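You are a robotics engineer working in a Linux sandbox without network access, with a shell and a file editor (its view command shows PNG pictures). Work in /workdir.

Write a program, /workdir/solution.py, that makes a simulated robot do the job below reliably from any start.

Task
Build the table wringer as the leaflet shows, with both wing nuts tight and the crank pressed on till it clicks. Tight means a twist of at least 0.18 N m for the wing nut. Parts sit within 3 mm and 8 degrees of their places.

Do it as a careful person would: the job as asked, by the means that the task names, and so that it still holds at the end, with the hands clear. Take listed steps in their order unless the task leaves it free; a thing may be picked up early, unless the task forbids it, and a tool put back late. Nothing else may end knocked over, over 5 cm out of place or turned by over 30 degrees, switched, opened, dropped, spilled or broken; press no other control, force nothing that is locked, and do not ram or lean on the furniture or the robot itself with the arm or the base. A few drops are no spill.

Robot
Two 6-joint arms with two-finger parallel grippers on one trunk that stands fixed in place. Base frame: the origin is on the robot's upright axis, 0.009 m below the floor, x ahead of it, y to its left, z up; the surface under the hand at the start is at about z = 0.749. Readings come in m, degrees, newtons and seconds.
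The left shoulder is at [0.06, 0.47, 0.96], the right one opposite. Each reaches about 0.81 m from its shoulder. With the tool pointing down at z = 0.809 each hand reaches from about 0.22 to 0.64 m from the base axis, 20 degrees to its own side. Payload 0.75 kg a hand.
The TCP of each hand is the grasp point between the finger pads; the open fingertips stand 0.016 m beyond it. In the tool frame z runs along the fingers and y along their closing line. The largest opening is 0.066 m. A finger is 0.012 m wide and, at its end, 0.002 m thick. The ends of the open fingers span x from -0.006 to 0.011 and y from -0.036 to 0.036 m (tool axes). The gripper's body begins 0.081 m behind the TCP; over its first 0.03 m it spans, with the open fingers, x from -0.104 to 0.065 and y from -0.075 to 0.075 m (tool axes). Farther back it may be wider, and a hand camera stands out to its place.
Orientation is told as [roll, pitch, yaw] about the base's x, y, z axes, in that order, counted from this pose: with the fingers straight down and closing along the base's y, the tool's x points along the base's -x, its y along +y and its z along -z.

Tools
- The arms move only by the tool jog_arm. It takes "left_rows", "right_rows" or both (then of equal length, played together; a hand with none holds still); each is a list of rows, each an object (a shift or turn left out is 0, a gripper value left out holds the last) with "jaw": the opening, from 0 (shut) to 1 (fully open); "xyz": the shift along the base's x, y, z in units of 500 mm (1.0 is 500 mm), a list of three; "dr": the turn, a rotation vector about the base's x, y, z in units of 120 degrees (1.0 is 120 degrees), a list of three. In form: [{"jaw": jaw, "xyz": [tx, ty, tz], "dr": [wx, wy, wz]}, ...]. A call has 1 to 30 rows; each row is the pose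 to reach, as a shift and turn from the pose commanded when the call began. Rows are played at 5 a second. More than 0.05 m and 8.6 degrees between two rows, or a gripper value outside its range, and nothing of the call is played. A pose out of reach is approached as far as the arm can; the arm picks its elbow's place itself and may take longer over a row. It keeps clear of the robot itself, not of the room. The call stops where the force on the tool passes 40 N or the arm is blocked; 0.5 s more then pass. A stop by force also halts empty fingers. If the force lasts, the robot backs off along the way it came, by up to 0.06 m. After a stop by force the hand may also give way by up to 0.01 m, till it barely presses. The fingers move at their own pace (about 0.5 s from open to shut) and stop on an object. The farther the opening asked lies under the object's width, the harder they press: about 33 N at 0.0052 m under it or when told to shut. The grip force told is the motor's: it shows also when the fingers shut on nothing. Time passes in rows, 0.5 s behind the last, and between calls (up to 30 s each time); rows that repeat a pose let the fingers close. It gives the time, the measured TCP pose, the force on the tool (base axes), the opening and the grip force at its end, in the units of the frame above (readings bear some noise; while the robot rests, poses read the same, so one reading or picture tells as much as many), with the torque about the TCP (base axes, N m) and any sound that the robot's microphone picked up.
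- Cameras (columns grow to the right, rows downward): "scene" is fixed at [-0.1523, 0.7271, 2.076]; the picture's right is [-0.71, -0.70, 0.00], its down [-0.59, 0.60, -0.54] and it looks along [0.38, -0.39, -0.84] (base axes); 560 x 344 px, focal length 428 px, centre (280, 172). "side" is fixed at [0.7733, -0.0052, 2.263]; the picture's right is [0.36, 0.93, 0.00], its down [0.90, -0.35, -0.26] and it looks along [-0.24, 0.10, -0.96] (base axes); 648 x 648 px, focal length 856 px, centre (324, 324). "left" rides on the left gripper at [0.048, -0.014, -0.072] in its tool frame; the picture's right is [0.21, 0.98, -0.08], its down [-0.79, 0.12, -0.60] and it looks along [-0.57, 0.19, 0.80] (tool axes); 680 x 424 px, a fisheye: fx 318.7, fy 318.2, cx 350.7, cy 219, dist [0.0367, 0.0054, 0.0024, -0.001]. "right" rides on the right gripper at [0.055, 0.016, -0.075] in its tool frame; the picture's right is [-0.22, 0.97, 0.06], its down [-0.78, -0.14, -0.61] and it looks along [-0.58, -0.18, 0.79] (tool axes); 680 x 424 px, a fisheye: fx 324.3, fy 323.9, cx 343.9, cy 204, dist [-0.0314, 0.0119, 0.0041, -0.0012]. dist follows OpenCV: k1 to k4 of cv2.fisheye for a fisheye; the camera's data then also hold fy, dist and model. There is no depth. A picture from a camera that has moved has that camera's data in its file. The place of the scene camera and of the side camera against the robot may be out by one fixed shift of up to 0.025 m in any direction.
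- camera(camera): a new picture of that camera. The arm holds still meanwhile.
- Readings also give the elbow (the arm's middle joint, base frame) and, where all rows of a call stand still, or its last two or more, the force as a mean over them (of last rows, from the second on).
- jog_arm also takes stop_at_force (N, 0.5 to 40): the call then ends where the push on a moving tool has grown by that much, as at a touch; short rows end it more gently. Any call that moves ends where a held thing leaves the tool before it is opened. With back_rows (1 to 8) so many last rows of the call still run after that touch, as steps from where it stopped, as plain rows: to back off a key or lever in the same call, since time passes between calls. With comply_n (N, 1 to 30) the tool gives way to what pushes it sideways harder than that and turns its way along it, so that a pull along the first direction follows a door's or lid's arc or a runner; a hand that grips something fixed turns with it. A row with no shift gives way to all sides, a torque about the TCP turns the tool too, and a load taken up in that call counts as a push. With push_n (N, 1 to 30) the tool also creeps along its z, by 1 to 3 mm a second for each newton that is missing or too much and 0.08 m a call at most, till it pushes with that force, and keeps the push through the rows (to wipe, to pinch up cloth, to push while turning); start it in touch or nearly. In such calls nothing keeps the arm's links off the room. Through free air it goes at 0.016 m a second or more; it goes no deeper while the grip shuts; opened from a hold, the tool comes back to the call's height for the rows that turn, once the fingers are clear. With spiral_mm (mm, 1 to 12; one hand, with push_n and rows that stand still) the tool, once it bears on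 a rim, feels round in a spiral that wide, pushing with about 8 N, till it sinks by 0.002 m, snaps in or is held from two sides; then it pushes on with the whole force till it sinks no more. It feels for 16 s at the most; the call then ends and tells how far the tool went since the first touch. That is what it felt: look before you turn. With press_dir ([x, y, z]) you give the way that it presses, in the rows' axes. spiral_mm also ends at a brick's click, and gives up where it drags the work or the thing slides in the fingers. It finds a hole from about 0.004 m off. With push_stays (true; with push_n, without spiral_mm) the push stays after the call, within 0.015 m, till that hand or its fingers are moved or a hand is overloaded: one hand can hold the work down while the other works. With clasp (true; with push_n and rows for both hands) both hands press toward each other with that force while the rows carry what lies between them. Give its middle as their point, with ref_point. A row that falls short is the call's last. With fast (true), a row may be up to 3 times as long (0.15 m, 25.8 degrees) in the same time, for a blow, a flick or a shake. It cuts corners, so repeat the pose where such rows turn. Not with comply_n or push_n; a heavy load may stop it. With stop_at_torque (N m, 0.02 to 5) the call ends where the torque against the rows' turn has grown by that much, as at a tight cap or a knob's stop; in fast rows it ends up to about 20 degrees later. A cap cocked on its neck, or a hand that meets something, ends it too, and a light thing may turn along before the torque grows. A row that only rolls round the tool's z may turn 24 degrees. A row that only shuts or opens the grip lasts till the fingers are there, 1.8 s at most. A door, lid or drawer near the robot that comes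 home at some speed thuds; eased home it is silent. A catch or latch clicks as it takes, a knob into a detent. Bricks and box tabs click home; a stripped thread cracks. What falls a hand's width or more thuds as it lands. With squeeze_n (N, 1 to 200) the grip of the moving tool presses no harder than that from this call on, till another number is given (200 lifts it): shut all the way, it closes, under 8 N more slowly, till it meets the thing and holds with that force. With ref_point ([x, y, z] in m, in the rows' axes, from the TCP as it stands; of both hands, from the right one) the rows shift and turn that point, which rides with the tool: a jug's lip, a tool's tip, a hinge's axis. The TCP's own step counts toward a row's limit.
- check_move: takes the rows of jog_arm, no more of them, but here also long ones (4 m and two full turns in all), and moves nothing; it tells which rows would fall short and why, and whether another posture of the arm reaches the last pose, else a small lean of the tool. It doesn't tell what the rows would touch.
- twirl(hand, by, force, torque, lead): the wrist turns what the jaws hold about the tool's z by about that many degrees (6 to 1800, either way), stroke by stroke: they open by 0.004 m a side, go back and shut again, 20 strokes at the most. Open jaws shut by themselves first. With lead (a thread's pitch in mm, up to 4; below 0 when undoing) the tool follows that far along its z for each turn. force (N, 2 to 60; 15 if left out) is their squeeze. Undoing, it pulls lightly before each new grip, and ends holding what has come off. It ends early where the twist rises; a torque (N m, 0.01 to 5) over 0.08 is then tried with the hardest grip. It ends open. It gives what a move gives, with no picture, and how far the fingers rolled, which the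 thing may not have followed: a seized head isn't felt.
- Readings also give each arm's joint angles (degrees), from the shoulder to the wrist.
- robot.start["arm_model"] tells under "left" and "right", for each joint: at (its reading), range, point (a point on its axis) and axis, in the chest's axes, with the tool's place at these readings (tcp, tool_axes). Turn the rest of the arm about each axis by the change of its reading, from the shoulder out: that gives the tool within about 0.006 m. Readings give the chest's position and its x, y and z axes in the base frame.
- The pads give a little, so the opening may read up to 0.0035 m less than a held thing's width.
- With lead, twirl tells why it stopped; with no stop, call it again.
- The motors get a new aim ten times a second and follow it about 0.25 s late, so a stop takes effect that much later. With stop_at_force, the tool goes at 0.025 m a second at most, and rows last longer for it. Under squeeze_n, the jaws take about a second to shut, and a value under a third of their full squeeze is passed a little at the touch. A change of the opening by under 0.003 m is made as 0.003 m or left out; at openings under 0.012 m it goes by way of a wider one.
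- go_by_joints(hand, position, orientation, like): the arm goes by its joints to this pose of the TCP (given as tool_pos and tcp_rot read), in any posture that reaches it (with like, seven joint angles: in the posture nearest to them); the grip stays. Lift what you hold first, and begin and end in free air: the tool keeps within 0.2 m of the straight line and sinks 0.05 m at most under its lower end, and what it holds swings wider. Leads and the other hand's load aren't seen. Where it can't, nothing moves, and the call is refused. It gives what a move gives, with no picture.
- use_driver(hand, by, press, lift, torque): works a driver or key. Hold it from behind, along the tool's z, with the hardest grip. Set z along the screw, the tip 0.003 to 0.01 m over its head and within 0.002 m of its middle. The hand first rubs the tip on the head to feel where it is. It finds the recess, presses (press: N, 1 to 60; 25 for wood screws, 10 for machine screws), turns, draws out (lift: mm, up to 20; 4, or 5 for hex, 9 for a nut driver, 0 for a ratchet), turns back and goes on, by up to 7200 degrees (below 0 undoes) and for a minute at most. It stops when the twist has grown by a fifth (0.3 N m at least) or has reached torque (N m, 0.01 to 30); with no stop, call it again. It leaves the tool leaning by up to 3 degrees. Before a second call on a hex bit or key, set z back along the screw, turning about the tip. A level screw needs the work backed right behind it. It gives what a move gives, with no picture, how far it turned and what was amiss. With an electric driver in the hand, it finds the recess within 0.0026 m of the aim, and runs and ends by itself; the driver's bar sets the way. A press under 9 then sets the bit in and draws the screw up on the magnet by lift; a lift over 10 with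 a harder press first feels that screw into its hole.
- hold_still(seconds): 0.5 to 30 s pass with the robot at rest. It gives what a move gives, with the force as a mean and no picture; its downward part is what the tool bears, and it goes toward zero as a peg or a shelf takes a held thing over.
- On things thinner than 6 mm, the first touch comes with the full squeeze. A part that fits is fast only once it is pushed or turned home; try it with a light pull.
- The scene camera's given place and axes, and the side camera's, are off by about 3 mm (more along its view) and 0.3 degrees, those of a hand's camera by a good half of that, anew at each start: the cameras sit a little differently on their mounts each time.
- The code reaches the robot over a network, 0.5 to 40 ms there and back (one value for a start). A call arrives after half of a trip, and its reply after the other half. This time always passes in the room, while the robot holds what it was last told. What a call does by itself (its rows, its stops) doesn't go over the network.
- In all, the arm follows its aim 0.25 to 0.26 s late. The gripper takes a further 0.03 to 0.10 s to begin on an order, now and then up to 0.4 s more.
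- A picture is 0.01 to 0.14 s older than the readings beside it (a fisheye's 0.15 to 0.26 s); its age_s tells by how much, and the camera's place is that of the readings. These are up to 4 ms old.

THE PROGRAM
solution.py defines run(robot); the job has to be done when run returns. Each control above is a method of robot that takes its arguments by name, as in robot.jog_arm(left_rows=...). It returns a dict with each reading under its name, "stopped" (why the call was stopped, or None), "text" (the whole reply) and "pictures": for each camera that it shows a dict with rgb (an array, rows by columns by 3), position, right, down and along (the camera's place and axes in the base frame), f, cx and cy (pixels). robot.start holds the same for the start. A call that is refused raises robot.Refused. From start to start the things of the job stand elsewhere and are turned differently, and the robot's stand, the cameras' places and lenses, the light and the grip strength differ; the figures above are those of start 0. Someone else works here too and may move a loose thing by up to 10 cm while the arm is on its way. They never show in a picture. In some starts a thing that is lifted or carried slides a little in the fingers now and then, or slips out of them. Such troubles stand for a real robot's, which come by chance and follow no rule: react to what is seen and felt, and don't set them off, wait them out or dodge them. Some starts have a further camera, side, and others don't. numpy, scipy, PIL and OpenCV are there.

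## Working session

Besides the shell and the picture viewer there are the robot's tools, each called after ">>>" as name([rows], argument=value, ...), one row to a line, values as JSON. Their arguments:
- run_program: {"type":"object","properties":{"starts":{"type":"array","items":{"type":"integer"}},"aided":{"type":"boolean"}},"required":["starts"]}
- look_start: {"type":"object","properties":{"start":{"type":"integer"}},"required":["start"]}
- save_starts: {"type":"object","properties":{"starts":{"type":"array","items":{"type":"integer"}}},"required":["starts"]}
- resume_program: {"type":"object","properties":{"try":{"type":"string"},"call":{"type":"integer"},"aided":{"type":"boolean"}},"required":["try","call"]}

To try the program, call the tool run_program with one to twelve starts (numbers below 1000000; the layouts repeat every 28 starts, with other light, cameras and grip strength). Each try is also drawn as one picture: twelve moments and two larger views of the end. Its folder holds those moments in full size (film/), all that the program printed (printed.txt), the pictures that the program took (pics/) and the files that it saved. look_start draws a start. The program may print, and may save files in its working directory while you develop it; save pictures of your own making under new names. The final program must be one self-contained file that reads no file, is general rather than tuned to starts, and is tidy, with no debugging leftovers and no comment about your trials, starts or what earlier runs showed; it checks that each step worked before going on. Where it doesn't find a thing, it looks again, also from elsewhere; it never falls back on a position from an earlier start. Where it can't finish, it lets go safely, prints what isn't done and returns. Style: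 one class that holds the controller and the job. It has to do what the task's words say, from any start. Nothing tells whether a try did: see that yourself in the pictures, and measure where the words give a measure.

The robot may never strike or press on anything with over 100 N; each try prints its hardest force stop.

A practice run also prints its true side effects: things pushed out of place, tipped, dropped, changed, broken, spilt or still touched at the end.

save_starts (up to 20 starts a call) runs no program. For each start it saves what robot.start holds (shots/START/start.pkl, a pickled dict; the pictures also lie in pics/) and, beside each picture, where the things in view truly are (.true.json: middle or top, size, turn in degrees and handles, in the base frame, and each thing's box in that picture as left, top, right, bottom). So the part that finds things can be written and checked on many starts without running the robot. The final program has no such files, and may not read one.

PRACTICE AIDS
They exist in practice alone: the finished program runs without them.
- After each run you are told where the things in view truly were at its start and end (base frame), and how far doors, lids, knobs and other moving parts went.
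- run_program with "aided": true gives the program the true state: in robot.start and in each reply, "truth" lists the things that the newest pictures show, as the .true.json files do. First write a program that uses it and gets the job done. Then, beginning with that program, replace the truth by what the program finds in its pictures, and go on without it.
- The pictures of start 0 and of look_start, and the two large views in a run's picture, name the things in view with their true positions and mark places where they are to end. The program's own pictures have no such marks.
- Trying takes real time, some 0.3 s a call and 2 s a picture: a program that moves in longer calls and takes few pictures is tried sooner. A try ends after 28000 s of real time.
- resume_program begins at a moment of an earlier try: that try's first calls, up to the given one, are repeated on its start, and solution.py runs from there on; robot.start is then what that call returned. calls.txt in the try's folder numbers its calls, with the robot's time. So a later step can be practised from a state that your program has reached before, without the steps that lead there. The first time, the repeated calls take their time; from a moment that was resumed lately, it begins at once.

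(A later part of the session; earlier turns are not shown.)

```bash
cd /workdir && cat src/g_move*
```

```text
# ---------------------------------------------------------------- the controller and the job

# Poses high over the table: azimuth, radius, tilt and roll, as for the left hand.
OUTLOOKS = [(22, 0.44, 5, 0), (10, 0.22, -15, -25), (-15, 0.24, -15, 0), (-55, 0.36, -12, 25),
            (-50, 0.49, 10, 0), (-25, 0.5, 12, -20), (-5, 0.42, -10, 0)]
PARKED = (5, 0.24, -5, 0)
SIDESTEPS = MM * np.array([(0, 0), (0, 0), (1, 0), (-1, 0), (0, 1), (0, -1), (2, 0), (-2, 0)])
# The pan's way into its pocket: along it, towards the gripped side and up, how far it is tipped,
# and the newtons with which it is pushed along and aside.
PAN_PATH = [(-9, -5, 15, 1, 0, 0), (-9, -5, 6, 1, 0, 0), (-9, 2, 6, 1, 0, 1), (3, 2, 6, 1, 2.3, 0.7),
            (2, 1.5, -2, 0, 2, 0.5), (0, 0, -1, 0, 0, 0)]
SEAT_SLACK = {"pan": (7, 4, 3, 2, 1.5, 2), "crank": (4, 1.5, 1.5, 7, 4, 3)}
MOST_LEAD = 0.056   # with its command farther ahead than this, an arm counts as blocked
SNUG, TIGHT, PITCH = 0.13, 0.42, 1 * MM   # twists in N m: a nut begins to bear, and is surely tight
SPOT_CORNERS = np.array([(x, y, 0.003) for x in (-0.012, 0.012) for y in (-0.012, 0.012)])


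class Setback(Exception):
    """A step did not work out."""


class WringerJob:
    def __init__(self, robot):
        self.robot = robot
        self.arms = {name: Record(name=name, bias=np.zeros(11), lens_shift=SAME, tint=None,
                                  sag=np.zeros(6), load=None, command=None) for name in HANDS}
        for hand, arm in self.arms.items():
            arm.mount = inv(read_tool(robot.start, hand)) @ camera_of(robot.start["pictures"][hand])[1]
        self.table, self.scale, self.busy, self.snapped = 0.74, 1.0, None, False
        self.sightings, self.things, self.swept = [], [], []
        self.note(robot.start)

    # ------------------------------------------------------------ moving

    def note(self, reply):
        self.reply = reply
        self.snapped |= any(sound in str(reply.get("heard")) for sound in ("snap", "click"))
        for arm in self.arms.values():
            arm.joints = postures(arm.name, read_tool(reply, arm.name))
            arm.tool = biased(arm.name, arm.bias, arm.joints)
            arm.width = reply[arm.name + "_width"]
        return reply

    def learn_sag(self, arm, travel):
        """Learns how far the joints rest from their command, friction aside."""
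        lag = arm.joints - postures(arm.name, arm.command)
        shown = np.where(np.abs(travel) > 0.13, lag + np.sign(travel) * PLAY,
                         np.clip(arm.sag, lag - PLAY, lag + PLAY))
        arm.sag = arm.sag + (0.85 if norm(travel) > 10 else 0.6) * (shown - arm.sag)
        arm.aim = arm.joints

    def reset_command(self, arm, joints):
        """Goes to a posture by an absolute order, after which the commanded pose is known."""
        pose = forward(arm.name, joints)
        turn = Rotation.from_matrix((pose @ DOWN)[:3, :3]).as_euler("xyz", degrees=True)
        side = -OUTWARD[arm.name]
        like = np.insert(joints * [side, 1, 1, side, 1, side], 2, 0)
        self.note(self.robot.go_by_joints(hand=arm.name, position=pose[:3, 3].tolist(),
                                          orientation=turn.tolist(), like=like.tolist()))
        arm.command, arm.aim, arm.sag, arm.in_step = pose, arm.joints, arm.joints - joints, True

    def follow(self, arm, path, opening=None, free=True, **options):
        """Plays postures as rows, leading each joint by its sag and friction.

        free tells that the move ends without touching anything. Gives why it stopped, if it did.
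        """
        orders, mark, before = [], arm.aim, arm.joints
        lead = np.clip(postures(arm.name, arm.command) + arm.sag - arm.aim, -PLAY, PLAY) * 0.7
        for joints in path:
            going = np.abs(joints - mark) > 0.05
            before = np.where(going & ((joints - mark) * lead < 0), mark, before)
            lead = np.where(going, np.sign(joints - mark) * PLAY, lead)
            mark = np.where(going, joints, mark)
            orders.append(forward(arm.name, joints - arm.sag + lead))
        jaw = {} if opening is None else {"jaw": float(np.clip(opening / OPEN, 0, 1))}
        for first in range(0, len(orders), 30):
            poses = [arm.command, *orders[first:first + 30]]
            strides = norm(np.reshape([gap(b, a) for a, b in zip(poses, poses[1:])], (-1, 2, 3)))
            fast = {"fast": True} if (strides > (0.049, 0.148)).any() else {}
            rows = [{"xyz": (step[:3] / 0.5).tolist(), "dr": (np.degrees(step[3:]) / 120).tolist(),
                     **jaw} for step in (gap(pose, arm.command) for pose in poses[1:])]
            self.note(self.robot.jog_arm(**{arm.name + "_rows": rows}, **fast, **options))
            arm.command, arm.aim = poses[-1], path[-1]
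            if self.reply["stopped"]:
                self.lose_step(arm)
                return self.reply["stopped"]
        if free:
            self.learn_sag(arm, arm.joints - before)
        return None

    def lose_step(self, arm):
        """After a stop the robot commands the pose that it has reached."""
        arm.command, arm.aim, arm.in_step = forward(arm.name, arm.joints - arm.sag), arm.joints, False

    def line(self, arm, *poses, pace=0.03, **options):
        """Moves the tool straight from pose to pose."""
        rows = [arm.aim]
        for pose in poses:
            start = biased(arm.name, arm.bias, rows[-1])
            step = gap(pose, start)
            path = solve(arm, np.array([moved(start, t * step) for t in np.linspace(0, 1, 25)]))
            if leeway(path).min() < min(-4, leeway(path[0])):
                raise Setback("it is out of reach")
            rows.extend(paced(arm.name, path, pace))
        return self.follow(arm, rows[1:], **options)

    def settle(self, arm, pose, within=1.0, tries=3):
        """Corrects the tool until it is within some millimetres of a pose, sideways above all."""
        for _ in range(tries):
            error = gap(pose, arm.tool)
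            if norm(error[3:]) < np.radians(0.7 * within):
                error[3:] = 0
            if norm(error * [1, 1, 0.35, 0.03, 0.03, 0.03]) < within * MM:
                return
            goal = solve(arm, moved(arm.tool, error))
            self.follow(arm, paced(arm.name, np.linspace(arm.aim, goal, 3), 0.015))

    def push(self, arm, tools, forces, rows=3):
        """Takes the tool through poses, leading the soft joints so that the fingertips exert forces."""
        path = [arm.aim]
        for joints, force in zip(solve(arm, np.reshape(tools, (-1, 4, 4))), np.reshape(forces, (-1, 3))):
            levers = levers_of(arm.name, joints)
            led = joints + np.degrees(levers @ force / STIFFNESS)
            most = np.degrees(MOST_LEAD / max(norm(levers[0]), 0.49))
            led[0] = np.clip(led[0], arm.joints[0] - most, arm.joints[0] + most)
            path.extend(np.linspace(path[-1], led, 1 + rows + int(np.abs(led - path[-1]).max() / 2))[1:])
        return self.follow(arm, path[1:], free=False)

    def shove(self, arm, goal, way, most, done=lambda: False):
        """Presses along a way towards a pose, ever harder up to most newtons, and then eases off."""
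        levers = levers_of(arm.name, arm.joints)
        give = way @ (levers.T / STIFFNESS @ levers) @ way
        lead, aside, left = 0, np.zeros(3), gap(goal, arm.tool)[:3] @ way
        for _ in range(50):
            if left < 0.6 * MM or lead > min(MOST_LEAD, most * give) or done():
                break
            lead += np.clip(0.8 * left, MM, max(2.5 * give, 2 * MM))
            if self.push(arm, shift(*aside - way * left) @ goal, way * lead / give):
                break
            error = gap(goal, arm.tool)[:3]
            self.trace("prod F%.1f r%.0f/%.0f" % (lead / give, -way @ self.reply["left_ft_force"], norm(np.array(self.reply["left_ft_force"]))), None, self.frame, gap(inv(self.frame.pose) @ arm.tool, inv(self.frame.pose) @ goal))
            lead, left = max(lead - left + error @ way, 0), error @ way
            aside = 0.6 * (aside + error - left * way)
        self.push(arm, arm.tool, way * min(0.15 * lead / give, 5), 5)

    def take_turn(self, arm):
        """Only one arm at a time leaves its parking place."""
        if self.busy is not None and self.busy is not arm:
            self.go_aloft(self.busy, PARKED)
        self.busy = arm

    def travel(self, arm, pose, opening=None):
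        """Moves the tool to a pose by a route that keeps it and its load clear of everything."""
        self.take_turn(arm)
        goal = solve(arm, pose)
        if leeway(goal) < -4:
            raise Setback("it is out of reach")
        carried = finger_points(max(arm.width, opening or 0))
        if arm.load:
            carried = np.vstack([carried, apply(arm.hold, sketch(arm.load.kind.form))])
        route = safest_route(arm, goal, carried, self.ground(arm.load))
        if self.follow(arm, paced(arm.name, route, 0.04 if arm.load else 0.06), opening):
            raise Setback("the arm was stopped on its way")
        if not arm.in_step:
            self.reset_command(arm, postures(arm.name, arm.command))

    def go_aloft(self, arm, outlook):
        azimuth, radius, tilt, roll = outlook
        side = OUTWARD[arm.name]
        pose = polar(arm.name, side * azimuth, radius, 1.08, tilt, side * roll)
        if arm.command is None:
            self.reset_command(arm, solve(arm, pose))
        else:
            self.travel(arm, pose, OPEN)
        self.busy = None if outlook is PARKED else arm
```

```bash
cd /workdir && cat src/j_handle* src/l_job*
```

```text
    # ------------------------------------------------------------ handling

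    def set_jaws(self, arm, opening, squeeze=200):
        rows = [{"jaw": float(np.clip(opening / OPEN, 0, 1))}] * (2 if squeeze == 200 else 5)
        self.note(self.robot.jog_arm(**{arm.name + "_rows": rows}, squeeze_n=squeeze))
        if self.reply["stopped"]:
            self.lose_step(arm)

    def withdraw(self, arm, back=0.0, up=0.0):
        """Draws the tool back along itself and up, as far as the arm reaches."""
        goal = raised(arm, solve(arm, arm.tool @ shift(z=-back)), up or 1e-6)
        self.follow(arm, paced(arm.name, np.linspace(arm.aim, goal, 9), 0.02))

    def grasp(self, leg, thing):
        arm, grip, planned = leg.arm, leg.twin @ leg.grip.pose, thing.pose
        wide = min(leg.grip.opening + 0.02, OPEN) if thing.kind.small else OPEN
        self.travel(arm, thing.pose @ grip @ shift(z=-0.07), wide)
        self.see_lying(self.look(arm), thing, True)
        if norm(gap(thing.pose @ grip, planned @ grip) / [0.02, 0.02, 0.02, 0.3, 0.3, 0.3]) > 1:
            raise Setback("it has moved")
        self.line(arm, thing.pose @ grip @ shift(z=-0.032), pace=0.02, opening=leg.grip.opening)
        self.see_lying(self.look(arm), thing, False)
        self.settle(arm, thing.pose @ grip @ shift(z=-0.032), 3, 1)
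        if self.line(arm, thing.pose @ grip, pace=0.015, free=False):
            raise Setback("the fingers ran into something")
        error = gap(thing.pose @ grip, arm.tool)[:3]
        if norm(error * [1, 1, 0.7]) > 1.3 * MM:
            self.line(arm, shift(*np.clip(0.8 * error, -2 * MM, 2 * MM)) @ thing.pose @ grip, free=False)
        self.trace("grasp", None, thing, gap(arm.tool, thing.pose @ grip))
        self.set_jaws(arm, 0, 20 if thing.kind.name == "buffer" else 200)
        arm.load, arm.grip = thing, leg.grip
        aside = (inv(arm.tool) @ thing.pose @ grip)[:3, 3] * [1, 0, 1]
        arm.hold = shift(*aside) @ inv(leg.grip.pose)

    def check_load(self, arm):
        """Makes sure that the part is still held, and gives the view that shows how."""
        self.trace("width", None, arm.load, [arm.width - arm.grip.width, 0, 0, 0, 0, 0])
        if not -0.008 < arm.width - arm.grip.width < 0.005:
            raise Setback("it is not held as it should be")
        view = self.look(arm)
        self.see_load(arm, view)
        return view

    def release(self, arm):
        self.set_jaws(arm, max(arm.grip.opening, arm.width + 0.008))
        arm.load = None
        self.withdraw(arm, back=0.04)

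    def put_down(self, arm, pose, settled, checked=True):
        self.travel(arm, shift(z=0.025) @ pose @ inv(arm.hold))
        if checked:
            self.check_load(arm)
        self.settle(arm, shift(z=0.012) @ pose @ inv(arm.hold), 2, 1)
        self.line(arm, shift(z=-0.002) @ pose @ inv(arm.hold), pace=0.008, free=False)
        if gap(arm.tool @ arm.hold, pose)[2] > 0.002:
            self.line(arm, shift(z=-0.005) @ pose @ inv(arm.hold), free=False)
        self.trace("down", None, arm.load, gap(arm.tool @ arm.hold, pose))
        arm.load.pose, arm.load.grudges = settled, 0
        self.release(arm)

    def set_aside(self, arm):
        """Puts the load down at a handy place, however it is held."""
        thing = arm.load
        stops, ground = self.stops_for(thing, 4), self.ground(thing)
        poses = stops.poses[:, None] @ thing.kind.twins
        places = poses[..., :2, 3]
        costs = (effort(arm, shift(z=0.003) @ poses @ inv(arm.hold), arm.width + 0.01, ground) + stops.costs[:, None]
                 + 5 * norm(places - arm.tool[:2, 3]) + 30 * np.maximum(norm(places - SHOULDER[arm.name][:2]) - 0.48, 0)
                 + 4 * (1 - poses[..., 2, :3] @ (arm.tool @ arm.hold)[2, :3]))
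        if np.isinf(costs.min(initial=np.inf)):
            raise Setback("there is no room to put it down")
        i, j = np.unravel_index(costs.argmin(), costs.shape)
        self.put_down(arm, poses[i, j], stops.poses[stops.settles[i]], False)

    def let_down(self, arm):
        """Lowers the load onto whatever lies below it, and lets go."""
        thing = arm.load
        thing.pose = arm.tool @ arm.hold
        room = headroom(self.ground(thing), apply(thing.pose, sketch(thing.kind.form)))[0]
        with suppress(Setback):
            self.line(arm, shift(z=-max(room, MM)) @ arm.tool, pace=0.008, free=False)
        self.lose(thing)
        self.release(arm)

    def recover(self):
        """Frees the working hand after a setback: a part that is still held is put down."""
        arm = self.busy
        for rid_of in (self.set_aside, self.set_aside, self.let_down) if arm else ():
            with suppress(Setback, self.robot.Refused):
                if arm.load and self.note(self.robot.hold_still(seconds=0.5)) and arm.width < 1.2 * MM:
                    self.write_off(arm)
                if arm.load:
                    return rid_of(arm)
                self.set_jaws(arm, arm.width + 0.008)
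                return self.withdraw(arm, back=0.04)

    def write_off(self, arm):
        """The load has left the fingers; a nut may have stayed on its stud."""
        thing, arm.load = arm.load, None
        thing.pose = arm.tool @ arm.hold
        stud = self.frame.pose @ shift(*np.array([thing.end * CHEEK, STUD, STUD_TOP - 1]) * self.scale * MM)
        if thing.kind.name == "wing nut" and norm((thing.pose - stud)[:2, 3]) < 0.006:
            thing.pose, thing.placed = stud, True
        else:
            self.lose(thing)

    def line_up(self, arm, place):
        """Brings the load to a place given in the frame's axes; gives the frame's pose as seen."""
        kind = arm.load.kind
        weights = (0.35, 1.5, 1.5) if kind.name == "crank" else (1, 1, 0.35)
        for last in (False, False, True):
            base = self.see_frame(self.check_load(arm))
            error = misfit(kind.name, inv(base) @ arm.tool @ arm.hold, place)
            self.trace("lineup", None, arm.load, error)
            if last or norm(error * [*weights, 0.04, 0.04, kind.form.radius + 0.02]) < 2.5 * MM:
                return base
            self.settle(arm, base @ place @ inv(arm.hold), 0.7 if kind.name == "crank" else 1.5, 2)

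    def lower(self, arm, base, seat, *heights, pace=0.006):
        """Lowers the load to some heights over its seat; tells by how much it fell short."""
        self.line(arm, *(base @ shift(z=z) @ seat @ inv(arm.hold) for z in heights), pace=pace, free=False)
        error = gap(inv(base) @ arm.tool @ arm.hold, shift(z=heights[-1]) @ seat)
        self.trace("lower %.0f" % (heights[-1] * 1e3), None, arm.load, error)
        return error[2]

    def insert(self, arm, seat):
        """Lowers the load into the frame, trying a little to each side if it lands on top."""
        thing = arm.load
        lined_up, entry, let_go = np.array(STAGES[thing.kind.name]) * self.scale * MM
        self.travel(arm, self.frame.pose @ shift(z=lined_up + 0.012) @ seat @ inv(arm.hold))
        for aside in SIDESTEPS:
            aim = shift(*aside) @ seat
            base = self.line_up(arm, shift(z=lined_up) @ aim)
            if (self.lower(arm, base, aim, entry + 0.003, max(entry - 0.009, let_go)) < 0.005
                    and self.lower(arm, base, seat, let_go - 0.001, pace=0.012) < 0.006):
                return self.leave_at(arm, self.frame.pose @ seat)
            self.line(arm, base @ shift(z=lined_up) @ seat @ inv(arm.hold), pace=0.015)
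        raise Setback("it does not go in")

    def slip_pan_in(self, arm, seat):
        """Dips a corner of the pan into its pocket, slides it against the rim and levels the pan."""
        side = np.sign((seat @ inv(arm.hold))[1, 3])
        self.travel(arm, self.frame.pose @ shift(z=0.03) @ seat @ inv(arm.hold))
        base = self.line_up(arm, shift(z=0.018) @ seat)
        for x, y, z, tip, along, aside in PAN_PATH:
            pose = base @ shift(x * MM, side * y * MM, z * MM) @ rx(-4 * side * tip) @ ry(1.7 * tip) @ seat
            self.push(arm, pose @ inv(arm.hold), base[:3, :2] @ [along, side * aside], 4)
            self.trace("panpath", None, arm.load, gap(inv(base) @ arm.tool @ arm.hold, seat))
        self.leave_at(arm, self.frame.pose @ seat)

    def leave_at(self, arm, pose):
        arm.load.pose, arm.load.placed = pose, True
        self.release(arm)

    def seat_error(self, thing):
        """How far a part is seen to lie from its seat, in the frame's axes."""
        kind, base, others = thing.kind, self.frame.pose, self.bodies(thing)
        seat, turns = seat_of(kind.name, thing.end, self.scale), turns_at_seat(kind.name)
        ends = 0 if kind.small or kind.name == "crank" else 0.1
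        slack = SEAT_SLACK.get(kind.name, (2.5 if kind.small else 4, 1.5, 2.5, 1.5, 1.5, 1.5))
        views, telling, finds = [], [], []

        def about(pose):
            return expect(kind.form, pose, slack, base, pose[:3, 3])

        for end in 2 * SIDES:
            spot = apply(base @ seat, [end * ends, 0, kind.form.centre[2]])
            view = self.inspect(spot, 0.14 if kind.small else 0.17, [thing], views, ["left"])
            view.pose = base @ inv(self.see_frame(view)) @ view.pose
            views.append(view)
            found = max((track(view, about(pose), others, 300 + 900 // len(turns))
                         for pose in thing.pose @ turns), key=lambda found: found.score)
            self.trace("seated", view, thing, found)
            if found.score > 0.2 and found.count > 30 and found.weakest > 0.1:
                telling, finds = [*telling, view], [*finds, found]
                found = max((fit(telling, about(found.pose), others) for found in finds),
                            key=lambda found: found.score + found.weakest)
                pose = nearest_twin(kind, found.pose, base @ seat)
                error = misfit(kind.name, inv(base) @ pose, seat)
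                self.trace("SEAT", None, thing, error)
                if len(finds) > 1 or not ends and sits(kind, error):
                    thing.pose = pose
                    return error
        self.lose(thing)
        raise Setback("it is not seen at its seat")

    def slide_roller(self, roller, by):
        """Lifts a roller a little and moves it along its axis."""
        seats, efforts = self.seatings(roller, self.frame.pose)
        a, g, t = np.unravel_index(efforts.argmin(), efforts.shape)
        leg = Record(arm=self.arms[HANDS[a]], grip=roller.kind.grips[g], twin=roller.kind.twins[t])
        self.grasp(leg, roller)
        arm, start = leg.arm, leg.arm.tool
        along = shift(*self.frame.pose[:3, 0] * by)
        self.line(arm, shift(z=0.008) @ start, shift(z=0.008) @ along @ start, pace=0.006)
        self.settle(arm, shift(z=0.004) @ along @ start, 1, 3)
        self.line(arm, shift(z=-0.002) @ along @ start, pace=0.006, free=False)
        roller.pose = along @ roller.pose
        self.release(arm)

    def advance(self, thing, leg):
        """Carries a part over one leg of its way."""
        self.trace("leg", None, thing, leg)
        arm = leg.arm
        thing.grudges = thing.grudges + np.array([[[1.5 * (arm is other and leg.grip is grip)] for grip in thing.kind.grips]
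                                                  for other in self.arms.values()])
        self.grasp(leg, thing)
        if not leg.lifts:
            self.line(arm, leg.stop @ inv(arm.hold), pace=0.012, free=False)
            thing.pose = level(arm.tool @ arm.hold, self.table)
            return self.release(arm)
        gripped = arm.joints
        self.withdraw(arm, up=0.045)
        if arm.joints[1] - arm.aim[1] > 3 and payload(gripped) < 1.5 * thing.kind.weight:
            thing.kind.weight = max(1.1 * thing.kind.weight, payload(gripped))
            self.follow(arm, np.linspace(arm.aim, gripped, 5), free=False)
            self.release(arm)
            raise Setback("it is too heavy at that reach")
        if leg.grip.width is None:
            return self.set_aside(arm)
        self.check_load(arm)
        if leg.stop is not None:
            return self.put_down(arm, leg.stop, leg.settled)
        seats, efforts = self.seatings(thing, self.frame.pose)
        ways_in = {"pan": self.slip_pan_in, "wing nut": self.start_nut, "crank": self.slip_crank_on}
        ways_in.get(thing.kind.name, self.insert)(arm, seats[efforts[leg.choice].argmin()])

    def pull_frame(self, pull):
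        """Takes the frame by a post and slides it along, swaying it where it is hard to move."""
        arm, frame = self.arms["left"], self.frame
        grips = rz(90 - 90 * pull.end) @ np.array([grip.pose for grip in frame.kind.grips])
        opening, poses = frame.kind.grips[0].opening, np.array([frame.pose, *pull.poses[3::3]])
        costs = (effort(arm, poses[:, None] @ grips, opening, self.ground(frame), 0).max(0)
                 + np.minimum(effort(arm, frame.pose @ grips, OPEN, self.ground(), 0.06), 20))
        grip = grips[costs.argmin()]
        self.travel(arm, frame.pose @ grip @ shift(z=-0.1), opening + 0.01)
        seen = self.see_frame(self.look(arm), 5, 2)
        self.line(arm, seen @ grip @ shift(z=-0.08), pace=0.02)
        if self.line(arm, seen @ grip, pace=0.025):
            raise Setback("the fingers ran into something")
        self.settle(arm, seen @ grip, 2, 1)
        self.set_jaws(arm, 0)
        grip = inv(level(seen, self.table)) @ arm.tool
        post = (grip @ TIP)[:3, 3]
        start, goal = apply(seen, post)[:2], apply(pull.poses[-1], post)[:2]
        way, frame.pose = unit(goal - start), level(seen, self.table)
        force, sway, stops = 7 * way, 0.0, 0
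        for step in range(12 + int(norm(goal - start) / 0.005)):
            here = apply(frame.pose, post)[:2]
            left = (goal - here) @ way
            if left < 0.005 or stops > 5:
                break
            target = goal - way * max(left - 0.025, 0)
            tool = towed(frame.pose, post, target[None], self.scale, 1)[0, 0] @ grip
            levers, outward = levers_of(arm.name, solve(arm, tool)), unit(here - SHOULDER[arm.name][:2])
            lift = np.clip(payload(arm.joints) - 0.7, 0, 9.5 * self.scale ** 3)
            stopped = bool(self.push(arm, tool, [*(force + SIDES[step % 2] * sway * outward), lift]))
            frame.pose = level(arm.tool @ inv(grip), self.table)
            frame.pose[:2, 3] += (arm.tool @ TIP)[:2, 3] - apply(frame.pose, post)[:2]
            lag = np.append(target - apply(frame.pose, post)[:2], 0)
            more = 0.7 * np.linalg.solve(levers.T / STIFFNESS @ levers, lag)[:2]
            self.trace("pull %.0f F%s sw%.0f l%.0f read%s" % (left * 1e3, force, sway, lift, self.reply["left_ft_force"]), None, frame, gap(arm.tool, tool))
            force += more * min(1, 6 / norm(more))
            force *= min(1, 26 / norm(force)) * (1 - 0.25 * stopped)
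            labouring = abs(arm.aim[0] - arm.joints[0]) > 4.5 and lag[:2] @ way > 0.6 * min(left, 0.025)
            sway, stops = np.clip(sway + (5 if labouring and not stopped else -4), 0, 26), stops + stopped
        self.follow(arm, np.linspace(arm.aim, solve(arm, frame.pose @ grip), 5)[1:], free=False)
        self.set_jaws(arm, opening + 0.015)
        self.withdraw(arm, back=0.1)
        frame.pose = level(self.see_frame(self.look(arm), 8, 3), self.table)

    def study_frame(self):
        """Looks at the frame from all round, to calibrate the left arm where it will work."""
        views, anchor = [], self.frame.pose.copy()
        for end in 3 * SIDES:
            spot = apply(anchor, np.array([end * CHEEK, 0, 130]) * self.scale * MM)
            views.append(self.inspect(spot, 0.2, [self.frame], views[-2::-2], ["left"]))
            self.sightings += self.sight(views[-1], self.see_frame(views[-1], 5, 2), anchor)
        self.recalibrate()
        return True

    # ------------------------------------------------------------ the job

    def persist(self, step, *args, tries=12):
        """Repeats a step until it tells that it is done, getting over setbacks on the way."""
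        why = "it takes too many attempts"
        for _ in range(tries):
            try:
                if step(*args):
                    return
            except (Setback, self.robot.Refused) as setback:
                why = str(setback)
                self.trace("setback", None, None, why)
                self.recover()
        raise Setback(why)

    def clear_away(self, thing):
        leg = self.next_leg(thing)
        if leg.stop is None or norm((leg.stop - thing.pose)[:3, 3]) > 0.012:
            self.advance(thing, leg)
        return leg.lifts

    def draw_frame_near(self):
        """Slides the frame towards where the left hand can work on it upright, clearing its way."""
        pulls = self.next_pulls()[1]
        self.swept = [self.frame.pose, *(pose for pull in pulls for pose in pull.poses)]
        for thing in self.in_the_way():
            with suppress(Setback):
                self.persist(self.clear_away, thing, tries=4)
        self.swept = []
        if pulls:
            self.pull_frame(pulls[0])
            self.trace("pulled", None, self.frame, gap(self.frame.pose, pulls[0].poses[-1]))
        return not pulls

    def check_seat(self, thing):
        error = self.seat_error(thing)
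        for _ in range(4):
            if "roller" in thing.kind.name and abs(error[0]) > 1.3 * MM and error[2] < 3 * MM:
                self.slide_roller(thing, -error[0])
                error = self.seat_error(thing)
        return sits(thing.kind, error)

    def fit_part(self, name, end):
        """Takes a part one step on; tells whether it is then fast in its place."""
        thing = min((thing for thing in self.named(name) if not thing.seated),
                    key=lambda thing: (not thing.placed, thing.failures // 2))
        thing.end, thing.failures = end, thing.failures + 1
        if not thing.placed:
            self.advance(thing, self.next_leg(thing))
        if thing.placed:
            finish = {"wing nut": self.tighten, "crank": self.press_crank}.get(name, self.check_seat)
            thing.placed = thing.seated = finish(thing)
        thing.failures -= 1
        return thing.seated

    def build(self):
        steps = [("finding the parts", self.map_table), ("placing the frame", self.draw_frame_near),
                 ("measuring the frame", self.study_frame)]
        steps += [(name, self.fit_part, name, end)
                  for name, kind in make_kinds(1.0).items() if name in STAGES for end in SIDES[:kind.count]]
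        steps[3:] = sorted(steps[3:], key=lambda step: list(STAGES).index(step[0]))
        try:
            while steps:
                self.trace("step", None, None, steps[0])
                self.persist(*steps[0][1:])
                steps.pop(0)
            print("The wringer is built.")
        except Setback as setback:
            print(f"Stopped at {steps[0][0]}: {setback}. Not done:", ", ".join(step[0] for step in steps))
        with suppress(Setback):
            self.persist(self.park, tries=3)

    def park(self):
        self.take_turn(None)
        return True
```

```bash
cd /workdir && cat src/h_look* src/i_plan*
```

```text
    # ------------------------------------------------------------ looking

    def snap(self, arm):
        """Takes a picture once the arm is at rest; the camera's place tells where it has got to."""
        time.sleep(0.25)
        picture = self.robot.camera(camera=arm.name)["pictures"][arm.name]
        lens, camera = camera_of(picture)
        arm.joints = postures(arm.name, camera @ inv(arm.mount))
        arm.tool = biased(arm.name, arm.bias, arm.joints)
        return Record(hand=arm.name, lens=lens, joints=arm.joints, rgb=picture["rgb"], width=arm.width)

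    def develop(self, view):
        arm = self.arms[view.hand]
        view.mount, view.blurred = arm.lens_shift @ arm.mount, {}
        view.pose = biased(arm.name, arm.bias, view.joints) @ view.mount
        view.light = blur((view.rgb / np.float32(255)) ** 2.2, 0.7)
        view.odds = paint_odds(view.rgb, arm.tint)
        view.clear = clear_field(view.lens, view.rgb.shape[:2], view.mount, view.width)
        return view

    def look(self, arm):
        return self.develop(self.snap(arm))

    def tune_camera(self, arm, views):
        """Learns a camera's colour cast, and its true place from the open fingers in its view."""
        arm.tint = table_tint([view.rgb for view in views])
        for view in views[:4]:
            self.develop(view)
            view.pose, view.clear = view.mount, np.ones_like(view.clear)
        prior = expect(shape(finger_solids(views[0].width / MM), 1.0), SAME, (2, 2, 2, 0.1, 0.1, 0.1))
        arm.lens_shift = shift(*-fit(views[:4], prior, (), hunt(views[0], prior)).pose[:3, 3])

    def survey(self):
        """Views of the whole table from high up."""
        views = []
        for arm in self.arms.values():
            taken = []
            for outlook in OUTLOOKS:
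                self.go_aloft(arm, outlook)
                taken.append(self.snap(arm))
            self.go_aloft(arm, PARKED)
            if arm.tint is None:
                self.tune_camera(arm, taken)
            views += map(self.develop, taken)
        return views

    def inspect(self, spot, distance=0.2, ignoring=(), away_from=(), hands=HANDS):
        """A view of a spot from about a distance, from elsewhere than the given views."""
        ground, blocking, options = self.ground(), self.bodies(*ignoring), []
        way, slope, roll, far = np.reshape(np.meshgrid(
            np.arange(0, 360, 30), (12, 32, 52), np.arange(0, 360, 45), (1, 1.35, 1.8)), (4, -1))
        cameras = shift(*spot) @ rz(way) @ ry(slope) @ shift(z=distance * far) @ DOWN @ rz(roll)
        eyes = cameras[:, :3, 3]
        hidden = sum(cast_all([(form, shift(*-spot - aside) @ pose) for form, pose in blocking],
                              unit(eyes - spot))[0] < 1 for aside in SPOT_CORNERS)
        again = sum(np.exp(-8 * norm(unit(eyes - spot) - unit(view.pose[:3, 3] - spot)) ** 2)
                    for view in away_from)
        for arm in (self.arms[hand] for hand in hands):
            tools = cameras @ rx(-12) @ inv(arm.mount)
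            clear = headroom(ground, apply_each(tools, finger_points(OPEN)))[:, 3] > 0.015
            cost = (effort(arm, tools, OPEN, ground, 0) + 4 * far + 2 * hidden + 6 * again + np.abs(slope - 25) / 20
                    + np.where(clear, norm(solve(arm, tools) - arm.joints) / 60, np.inf))
            options.append((cost.min() + 2 * (arm is not self.busy), arm, tools[cost.argmin()]))
        cost, arm, tool = min(options, key=lambda option: option[0])
        if np.isinf(cost):
            raise Setback("no camera can get to see it")
        self.travel(arm, tool, OPEN)
        return self.look(arm)

    def sight(self, view, pose, anchor, reaches=(6, 3, 2)):
        prior = expect(self.frame.kind.form, pose, (25, 25, 25, 4, 4, 4), view.pose, view.pose[:3, 3])
        found = fit([view], prior, reaches=reaches)
        if found.score > 0.33 and found.count > 120:
            seen = inv(view.pose) @ found.pose
            seen[:3, 3] /= self.scale
            play = np.diag(np.repeat([MM, np.radians(0.2)], 3) ** 2)
            weights = np.linalg.inv(np.linalg.cholesky(np.linalg.inv(found.firmness) + play))
            return [Record(hand=view.hand, joints=view.joints, mount=view.mount, seen=seen,
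                           weights=weights, anchor=anchor, pose=found.pose,
                           worth=found.score ** 3 * found.count)]
        return []

    def recalibrate(self, views=()):
        start = [*self.arms["left"].bias, *self.arms["right"].bias, self.table / MM, self.scale * 100]
        x, self.frame.pose, self.residuals = adjust(self.sightings, start)
        self.arms["left"].bias, self.arms["right"].bias = x[:22].reshape(2, 11)
        self.table, self.scale = x[22] * MM, x[23] / 100
        for view in views:
            view.pose = biased(view.hand, self.arms[view.hand].bias, view.joints) @ view.mount

    def find_frame(self, views):
        self.frame = Record(kind=make_kinds(1.0)["frame"])
        spots = grid(0.015, self.table).reshape(-1, 3)
        rough = []
        for view in views:
            guess = sweep([view], self.frame.kind.form, np.eye(4), spots, range(0, 180, 10), 1)[0]
            if guess.score > 0.4:
                rough += self.sight(view, guess.pose, None, (25, 15, 10, 6, 3, 2))
        anchor = level(max(rough, key=lambda item: item.worth).pose, self.table)
        for item in rough:
            item.anchor = anchor
            if item.pose[:3, 0] @ anchor[:3, 0] < 0:
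                item.seen, item.pose = item.seen @ rz(180), item.pose @ rz(180)
        self.sightings = [item for item in rough if norm(gap(item.pose, anchor) * [3, 3, 3, 1, 1, 1]) < 0.35]
        for _ in range(2):
            self.recalibrate(views)
            self.frame.kind = make_kinds(self.scale)["frame"]
            self.sightings = []
            for view in views:
                prior = expect(self.frame.kind.form, self.frame.pose, (4, 4, 4, 1.2, 1.2, 0.8), view.pose, view.pose[:3, 3])
                self.sightings += self.sight(view, stepped(prior, hunt(view, prior)), self.frame.pose)
        self.recalibrate(views)

    def bodies(self, *without):
        return [(thing.kind.form, thing.pose) for thing in self.things
                if thing.pose is not None and not any(thing is other for other in without)]

    def named(self, name):
        return [thing for thing in self.things if thing.kind.name == name]

    def search_large(self, views, thing, lies=1):
        """The likeliest find of a large thing in the views."""
        kind = self.kinds[thing.kind.name]
        spots = grid(np.clip(kind.form.radius / 12, 0.005, 0.015), self.table)
        spots, yaws, sizes = spots[within(spots, self.plot, 0)], np.arange(0, kind.period, 5), [kind]
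        for other in self.things:
            shared = {other.kind.name, kind.name} <= {"rest", "grey roller", "cream roller"}
            if other is not thing and other.pose is not None and not shared:
                spots = spots[berth(spots, corners_of(other)) > 0.012]
        rollers = [middle(other) for other in self.things
                   if "roller" in other.kind.name and other.pose is not None]
        if kind.name == "rest" and rollers:
            spots, yaws = spots[norm(spots - np.mean(rollers, 0)) < 0.07], np.arange(60, 121, 2)
        if kind.name == "cream roller" and rollers and thing.last_seen is None:
            spots = spots[norm(spots - rollers[0]) < 0.22]
        if kind.name == "leaflet":
            spots, yaws = spots[spots[:, 0] > self.plot[0, 3]], np.arange(-110, -69, 5)
            sizes = [make_kinds(scale)["leaflet"] for scale in (0.92, 0.98, 1.04)]
        finds = [found for size in sizes for lie in size.lies[:lies]
                 for found in find_large(views, size, lie, spots, yaws, self.bodies(thing))]
        return sorted(finds, key=lambda found: -found.score)

    def search_small(self, views, lies=1):
        """Looks closely at the busiest spots in the views until no small part is missing."""
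        small = [thing for thing in self.things if thing.kind.small and not thing.seated]
        kinds, close = [kind for kind in self.kinds.values() if kind.small], []
        if all(thing.pose is not None for thing in small):
            return
        spots = busy_spots(views, grid(0.005, self.table), self.plot, self.bodies())
        spots = list(spots[:4 + 2 * sum(thing.pose is None for thing in small)])
        while spots and any(thing.pose is None for thing in small):
            spot = spots.pop(0)
            if any(berth(spot, corners_of(t)) < 0.006 for t in small if t.pose is not None):
                continue
            showing = [view for view in close if norm(view.pose[:3, 3] - spot) < 0.27
                       and unhidden(view, spot + 2.5 * SPOT_CORNERS, self.bodies(*small))[1].all()]
            view = showing[-1] if showing else self.inspect(spot)
            close.append(view)
            for found in identify(view, kinds, lies, spot, self.bodies())[:1]:
                same = [thing for thing in small if thing.kind is found.kind]
                away = [0 if t.pose is None else norm(middle(t) - middle(found)) for t in same]
                if found.score > 0.12 and min(away, default=1) < 0.13:
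                    same[np.argmin(away)].pose = found.pose
                    same[np.argmin(away)].score = found.score

    def tell_ends(self, thing, views):
        """Settles which way round a long thing lies, looking at its ends if need be."""
        kind, others = thing.kind, self.bodies(thing)
        views = best_views(views, kind.form, thing.pose, others, 6)
        shown = sum((marks_shown(view, kind, thing.pose, others) for view in views), np.zeros((2, 2)))
        for end in (*SIDES, *SIDES, None):
            lead = np.subtract(*shown[0] / (shown[1] + 5))
            if end is None or shown[1].min() > 20 and abs(lead) > 0.2:
                break
            views.append(self.inspect(apply(thing.pose, [end * 0.14, 0, kind.marks.centre[2]]),
                                      ignoring=[thing], away_from=views[-2:]))
            shown += marks_shown(views[-1], kind, thing.pose, others)
        thing.pose = thing.pose @ rz(180 * (lead < 0))

    def map_table(self):
        """Finds the frame, calibrates the arms on it, and finds the table and all else on it."""
        views = self.survey()
        self.find_frame(views)
        self.kinds = make_kinds(self.scale)
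        self.capped_frame = shape(frame_solids() + bar_solids(POST_TOP), self.scale, 4)
        self.things = [self.frame] + [Record(kind=kind, pose=None, end=1, placed=False, seated=False, grudges=0, failures=0, last_seen=None)
                                      for kind in list(self.kinds.values())[1:] for _ in range(kind.count)]
        self.plot = find_table(views, self.frame.pose[:3, 3], self.table)
        for arm in self.arms.values():
            arm.tint = tint_within([view for view in views if view.hand == arm.name], self.plot)
        views = [self.develop(view) for view in views]
        for thing in self.things[1:]:
            for found in [] if thing.kind.small else self.search_large(views, thing)[:1]:
                if found.score > 0.65 or thing.kind.name not in STAGES:
                    thing.kind, thing.pose, thing.score = found.kind, found.pose, found.score
                else:
                    self.confirm_large(views, thing)
        for drum in find_clutter(views, grid(0.01, self.table), self.plot, self.bodies()):
            if all(berth(middle(drum), apply(pose, form.corners)) > 0.04 for form, pose in self.bodies()):
                self.things.append(drum)
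        for lies in (1, 2):
            self.search_small(views, lies)
        for thing in self.things:
            if thing.pose is not None and thing.kind.marks:
                self.tell_ends(thing, views)
        return True

    def confirm_large(self, views, thing):
        """Looks more closely at the places where the views may show a large thing."""
        for guess in self.search_large(views, thing, 2)[:4]:
            view = self.inspect(middle(guess), 0.2 + thing.kind.form.radius / 2)
            for found in self.search_large([view], thing, 2)[:1]:
                if found.score > 0.6:
                    thing.pose, thing.score = found.pose, found.score
                    return [view]
        return []

    def search_again(self, thing):
        """Looks for a lost part round its last place, and then all over the table."""
        views = []
        for wide in (False, False, True) if thing.last_seen is not None else (True,):
            views = self.survey() if wide else [self.inspect(thing.last_seen, 0.32, away_from=views)]
            if thing.kind.small:
                self.search_small(views, 4)
            else:
                views += self.confirm_large(views, thing)
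            if thing.pose is not None:
                if thing.kind.marks:
                    self.tell_ends(thing, views)
                return
        raise Setback("it is nowhere to be seen")

    def lose(self, thing):
        thing.last_seen, thing.pose = np.append(middle(thing)[:2], self.table), None
        thing.grudges, thing.placed = 0, False

    def see_lying(self, view, thing, afresh):
        """Updates where a part lies from a view close over it."""
        kind, others = thing.kind, self.bodies(thing)
        slack = ((4, 7) if kind.small else (7, 3)) if afresh else (2, 2)
        finds = [track(view, lying(kind, thing.pose, *slack), others, 600)]
        if afresh and kind.small:
            spot = np.append(middle(thing)[:2], self.table)
            for guess in identify(view, [kind], 4 if finds[0].score < 0.25 else 1, spot, others)[:1]:
                if norm(gap(nearest_twin(kind, guess.pose, finds[0].pose), finds[0].pose)) > 0.004:
                    finds.append(fit([view], lying(kind, guess.pose, 2, 4), others))
        found = max(finds, key=lambda found: found.score)
        self.trace("lying", view, thing, found)
        if found.score < 0.15 or found.weakest < 0.08:
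            self.lose(thing)
            raise Setback("it is not where it was")
        thing.pose = nearest_twin(kind, found.pose, thing.pose)

    def see_frame(self, view, millimetres=3, degrees=1):
        """Where the frame is for the arm that took a view, with that arm's small errors."""
        bar = [thing for thing in self.named("bar") if thing.seated]
        form = self.capped_frame if bar else self.frame.kind.form
        prior = expect(form, self.frame.pose, (millimetres, millimetres, 2, 0.5, 0.5, degrees))
        found = track(view, prior, self.bodies(self.frame, *bar), 300 if millimetres < 4 else 1500)
        self.trace("frame", view, self.frame, found)
        if found.score < 0.15 and found.count > 40:
            raise Setback("the frame is not where it was")
        return found.pose

    def see_load(self, arm, view):
        """Updates how a part sits in the fingers, where it may have slid."""
        thing, tips = arm.load, arm.tool @ TIP
        slack = np.array([2.5, 0.5, 2.5, 4 if thing.kind.name in ("pan", "crank") else 1.2,
                          6 if thing.kind.small else 3, 1.5])
        slips = (-0.009, 0, 0.009)
        if thing.kind.name == "pan" and abs(arm.hold[0, 0]) > 0.7:   # its ends are out of view
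            slack[0], slips = 0.3, (0,)
        finds = [track(view, expect(thing.kind.form, arm.tool @ shift(x) @ arm.hold, slack * more, tips, tips[:3, 3]),
                       self.bodies(thing), 800)
                 for x, more in ((0, 1), *((x, (1.3, 1, 2, 1, 1.5, 1)) for x in slips))]
        found = max(finds, key=lambda found: (found.score + found.weakest) * (1 + 0.25 * (found is finds[0])))
        self.trace("load", view, thing, found)
        if found.score < 0.13:
            raise Setback("it has slipped in the fingers")
        thing.pose, arm.hold = found.pose, inv(arm.tool) @ found.pose

    # ------------------------------------------------------------ planning

    def ground(self, *without, extra=()):
        return relief([*self.bodies(*without), *extra], self.table)

    def surroundings(self, *also):
        """The relief without the wringer."""
        return self.ground(self.frame, *(thing for thing in self.things if thing.kind.name in STAGES),
                           extra=[(thing.kind.form, thing.pose) for thing in also])

    def seatings(self, thing, frame_pose):
        """The poses in which a part may sit, and the efforts by arm, grip and pose."""
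        name = thing.kind.name
        lined_up, _, let_go = np.array(STAGES[name]) * self.scale * MM
        seats = seat_of(name, thing.end, self.scale) @ turns_at_seat(name)
        ground = self.ground(thing, self.frame, extra=[(self.frame.kind.form, frame_pose)])
        efforts = grip_efforts(self.arms.values(), thing.kind, frame_pose @ short_of(name, seats, let_go),
                               ground, 0.01 + (name != "crank") * (lined_up - let_go))
        efforts[:, [not grip.seats for grip in thing.kind.grips]] = np.inf
        if name == "crank":   # let go with its handle high, it would swing off
            efforts += 7 * np.maximum(seats[:, 2, :1] + 0.6, 0)
        return (seats[:, None] @ thing.kind.twins).reshape(-1, 4, 4), efforts.reshape(*efforts.shape[:2], -1)

    def next_leg(self, thing):
        """Plans a part's way to its seat, or out of the way of the frame if that is to move."""
        if thing.pose is None:
            self.search_again(thing)
        arms, ground, clearing = list(self.arms.values()), self.ground(thing), len(self.swept) > 0
        goal = self.swept[-1] if clearing else self.frame.pose
        final = self.seatings(thing, goal)[1].min(-1)
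        if np.isinf(final.min()) and not clearing:
            raise Setback("no hand can reach its seat")
        thing.pose = shift(z=max(0, self.table - corners_of(thing)[:, 2].min())) @ thing.pose
        tipped = thing.pose[2, :3] @ thing.kind.lies[0][2, :3] < 0.7
        try:
            return relay(arms, thing, self.stops_for(thing, 4 if tipped else 1),
                         np.minimum(final, 20) if clearing else final, ground,
                         self.ground(thing, extra=[(self.frame.kind.form, goal)]), clearing)
        except Setback:
            if thing.kind.name == "bar":
                return bar_slide(arms, thing, ground, self.plot)
            if thing.kind.small or thing.kind.name == "crank":
                return odd_pinch(arms, thing, ground)
            raise

    def stops_for(self, thing, lies):
        ahead = self.ground(thing, extra=[(self.frame.kind.form, pose) for pose in self.swept[::-2]])
        return free_stops(thing.kind, ahead, self.plot, lies)

    def next_pulls(self):
        loose = [thing for thing in self.things if thing.kind.name in STAGES]
        rollers = [thing for thing in loose if "roller" in thing.kind.name]
        fixed = self.ground(self.frame, *(thing for thing in loose if "roller" not in thing.kind.name))
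        return plan_tow(self.arms["left"], self.frame, self.kinds, self.scale, fixed,
                        self.ground(self.frame), self.plot, np.array([middle(t) for t in rollers]))

    def in_the_way(self):
        """The loose parts that the frame would meet or shut in, in the order to move them."""
        outer = self.frame.kind.form.corners[:8]
        rims, found = apply_each(np.array([self.frame.pose, *self.swept]), outer), []
        for thing in self.things:
            if thing.pose is None or thing.kind.name not in STAGES or "roller" in thing.kind.name:
                continue
            points = apply(thing.pose, sketch(thing.kind.form))
            gaps = [berth(points, rim).min() for rim in rims]
            if min(gaps) < min(0.01, gaps[0] - 0.003) or gaps[-1] < min(0.03, gaps[0] - 0.003):
                found.append(thing)
            elif gaps[-1] < min(0.07, gaps[0]) or not thing.kind.small:
                later = self.ground(thing, self.frame, extra=[(self.frame.kind.form, self.swept[-1])])
                if grip_efforts(self.arms.values(), thing.kind, thing.pose, later).min() > 7:
                    found.append(thing)
        return sorted(found, key=lambda thing: (not thing.kind.small, -thing.kind.form.radius))
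```

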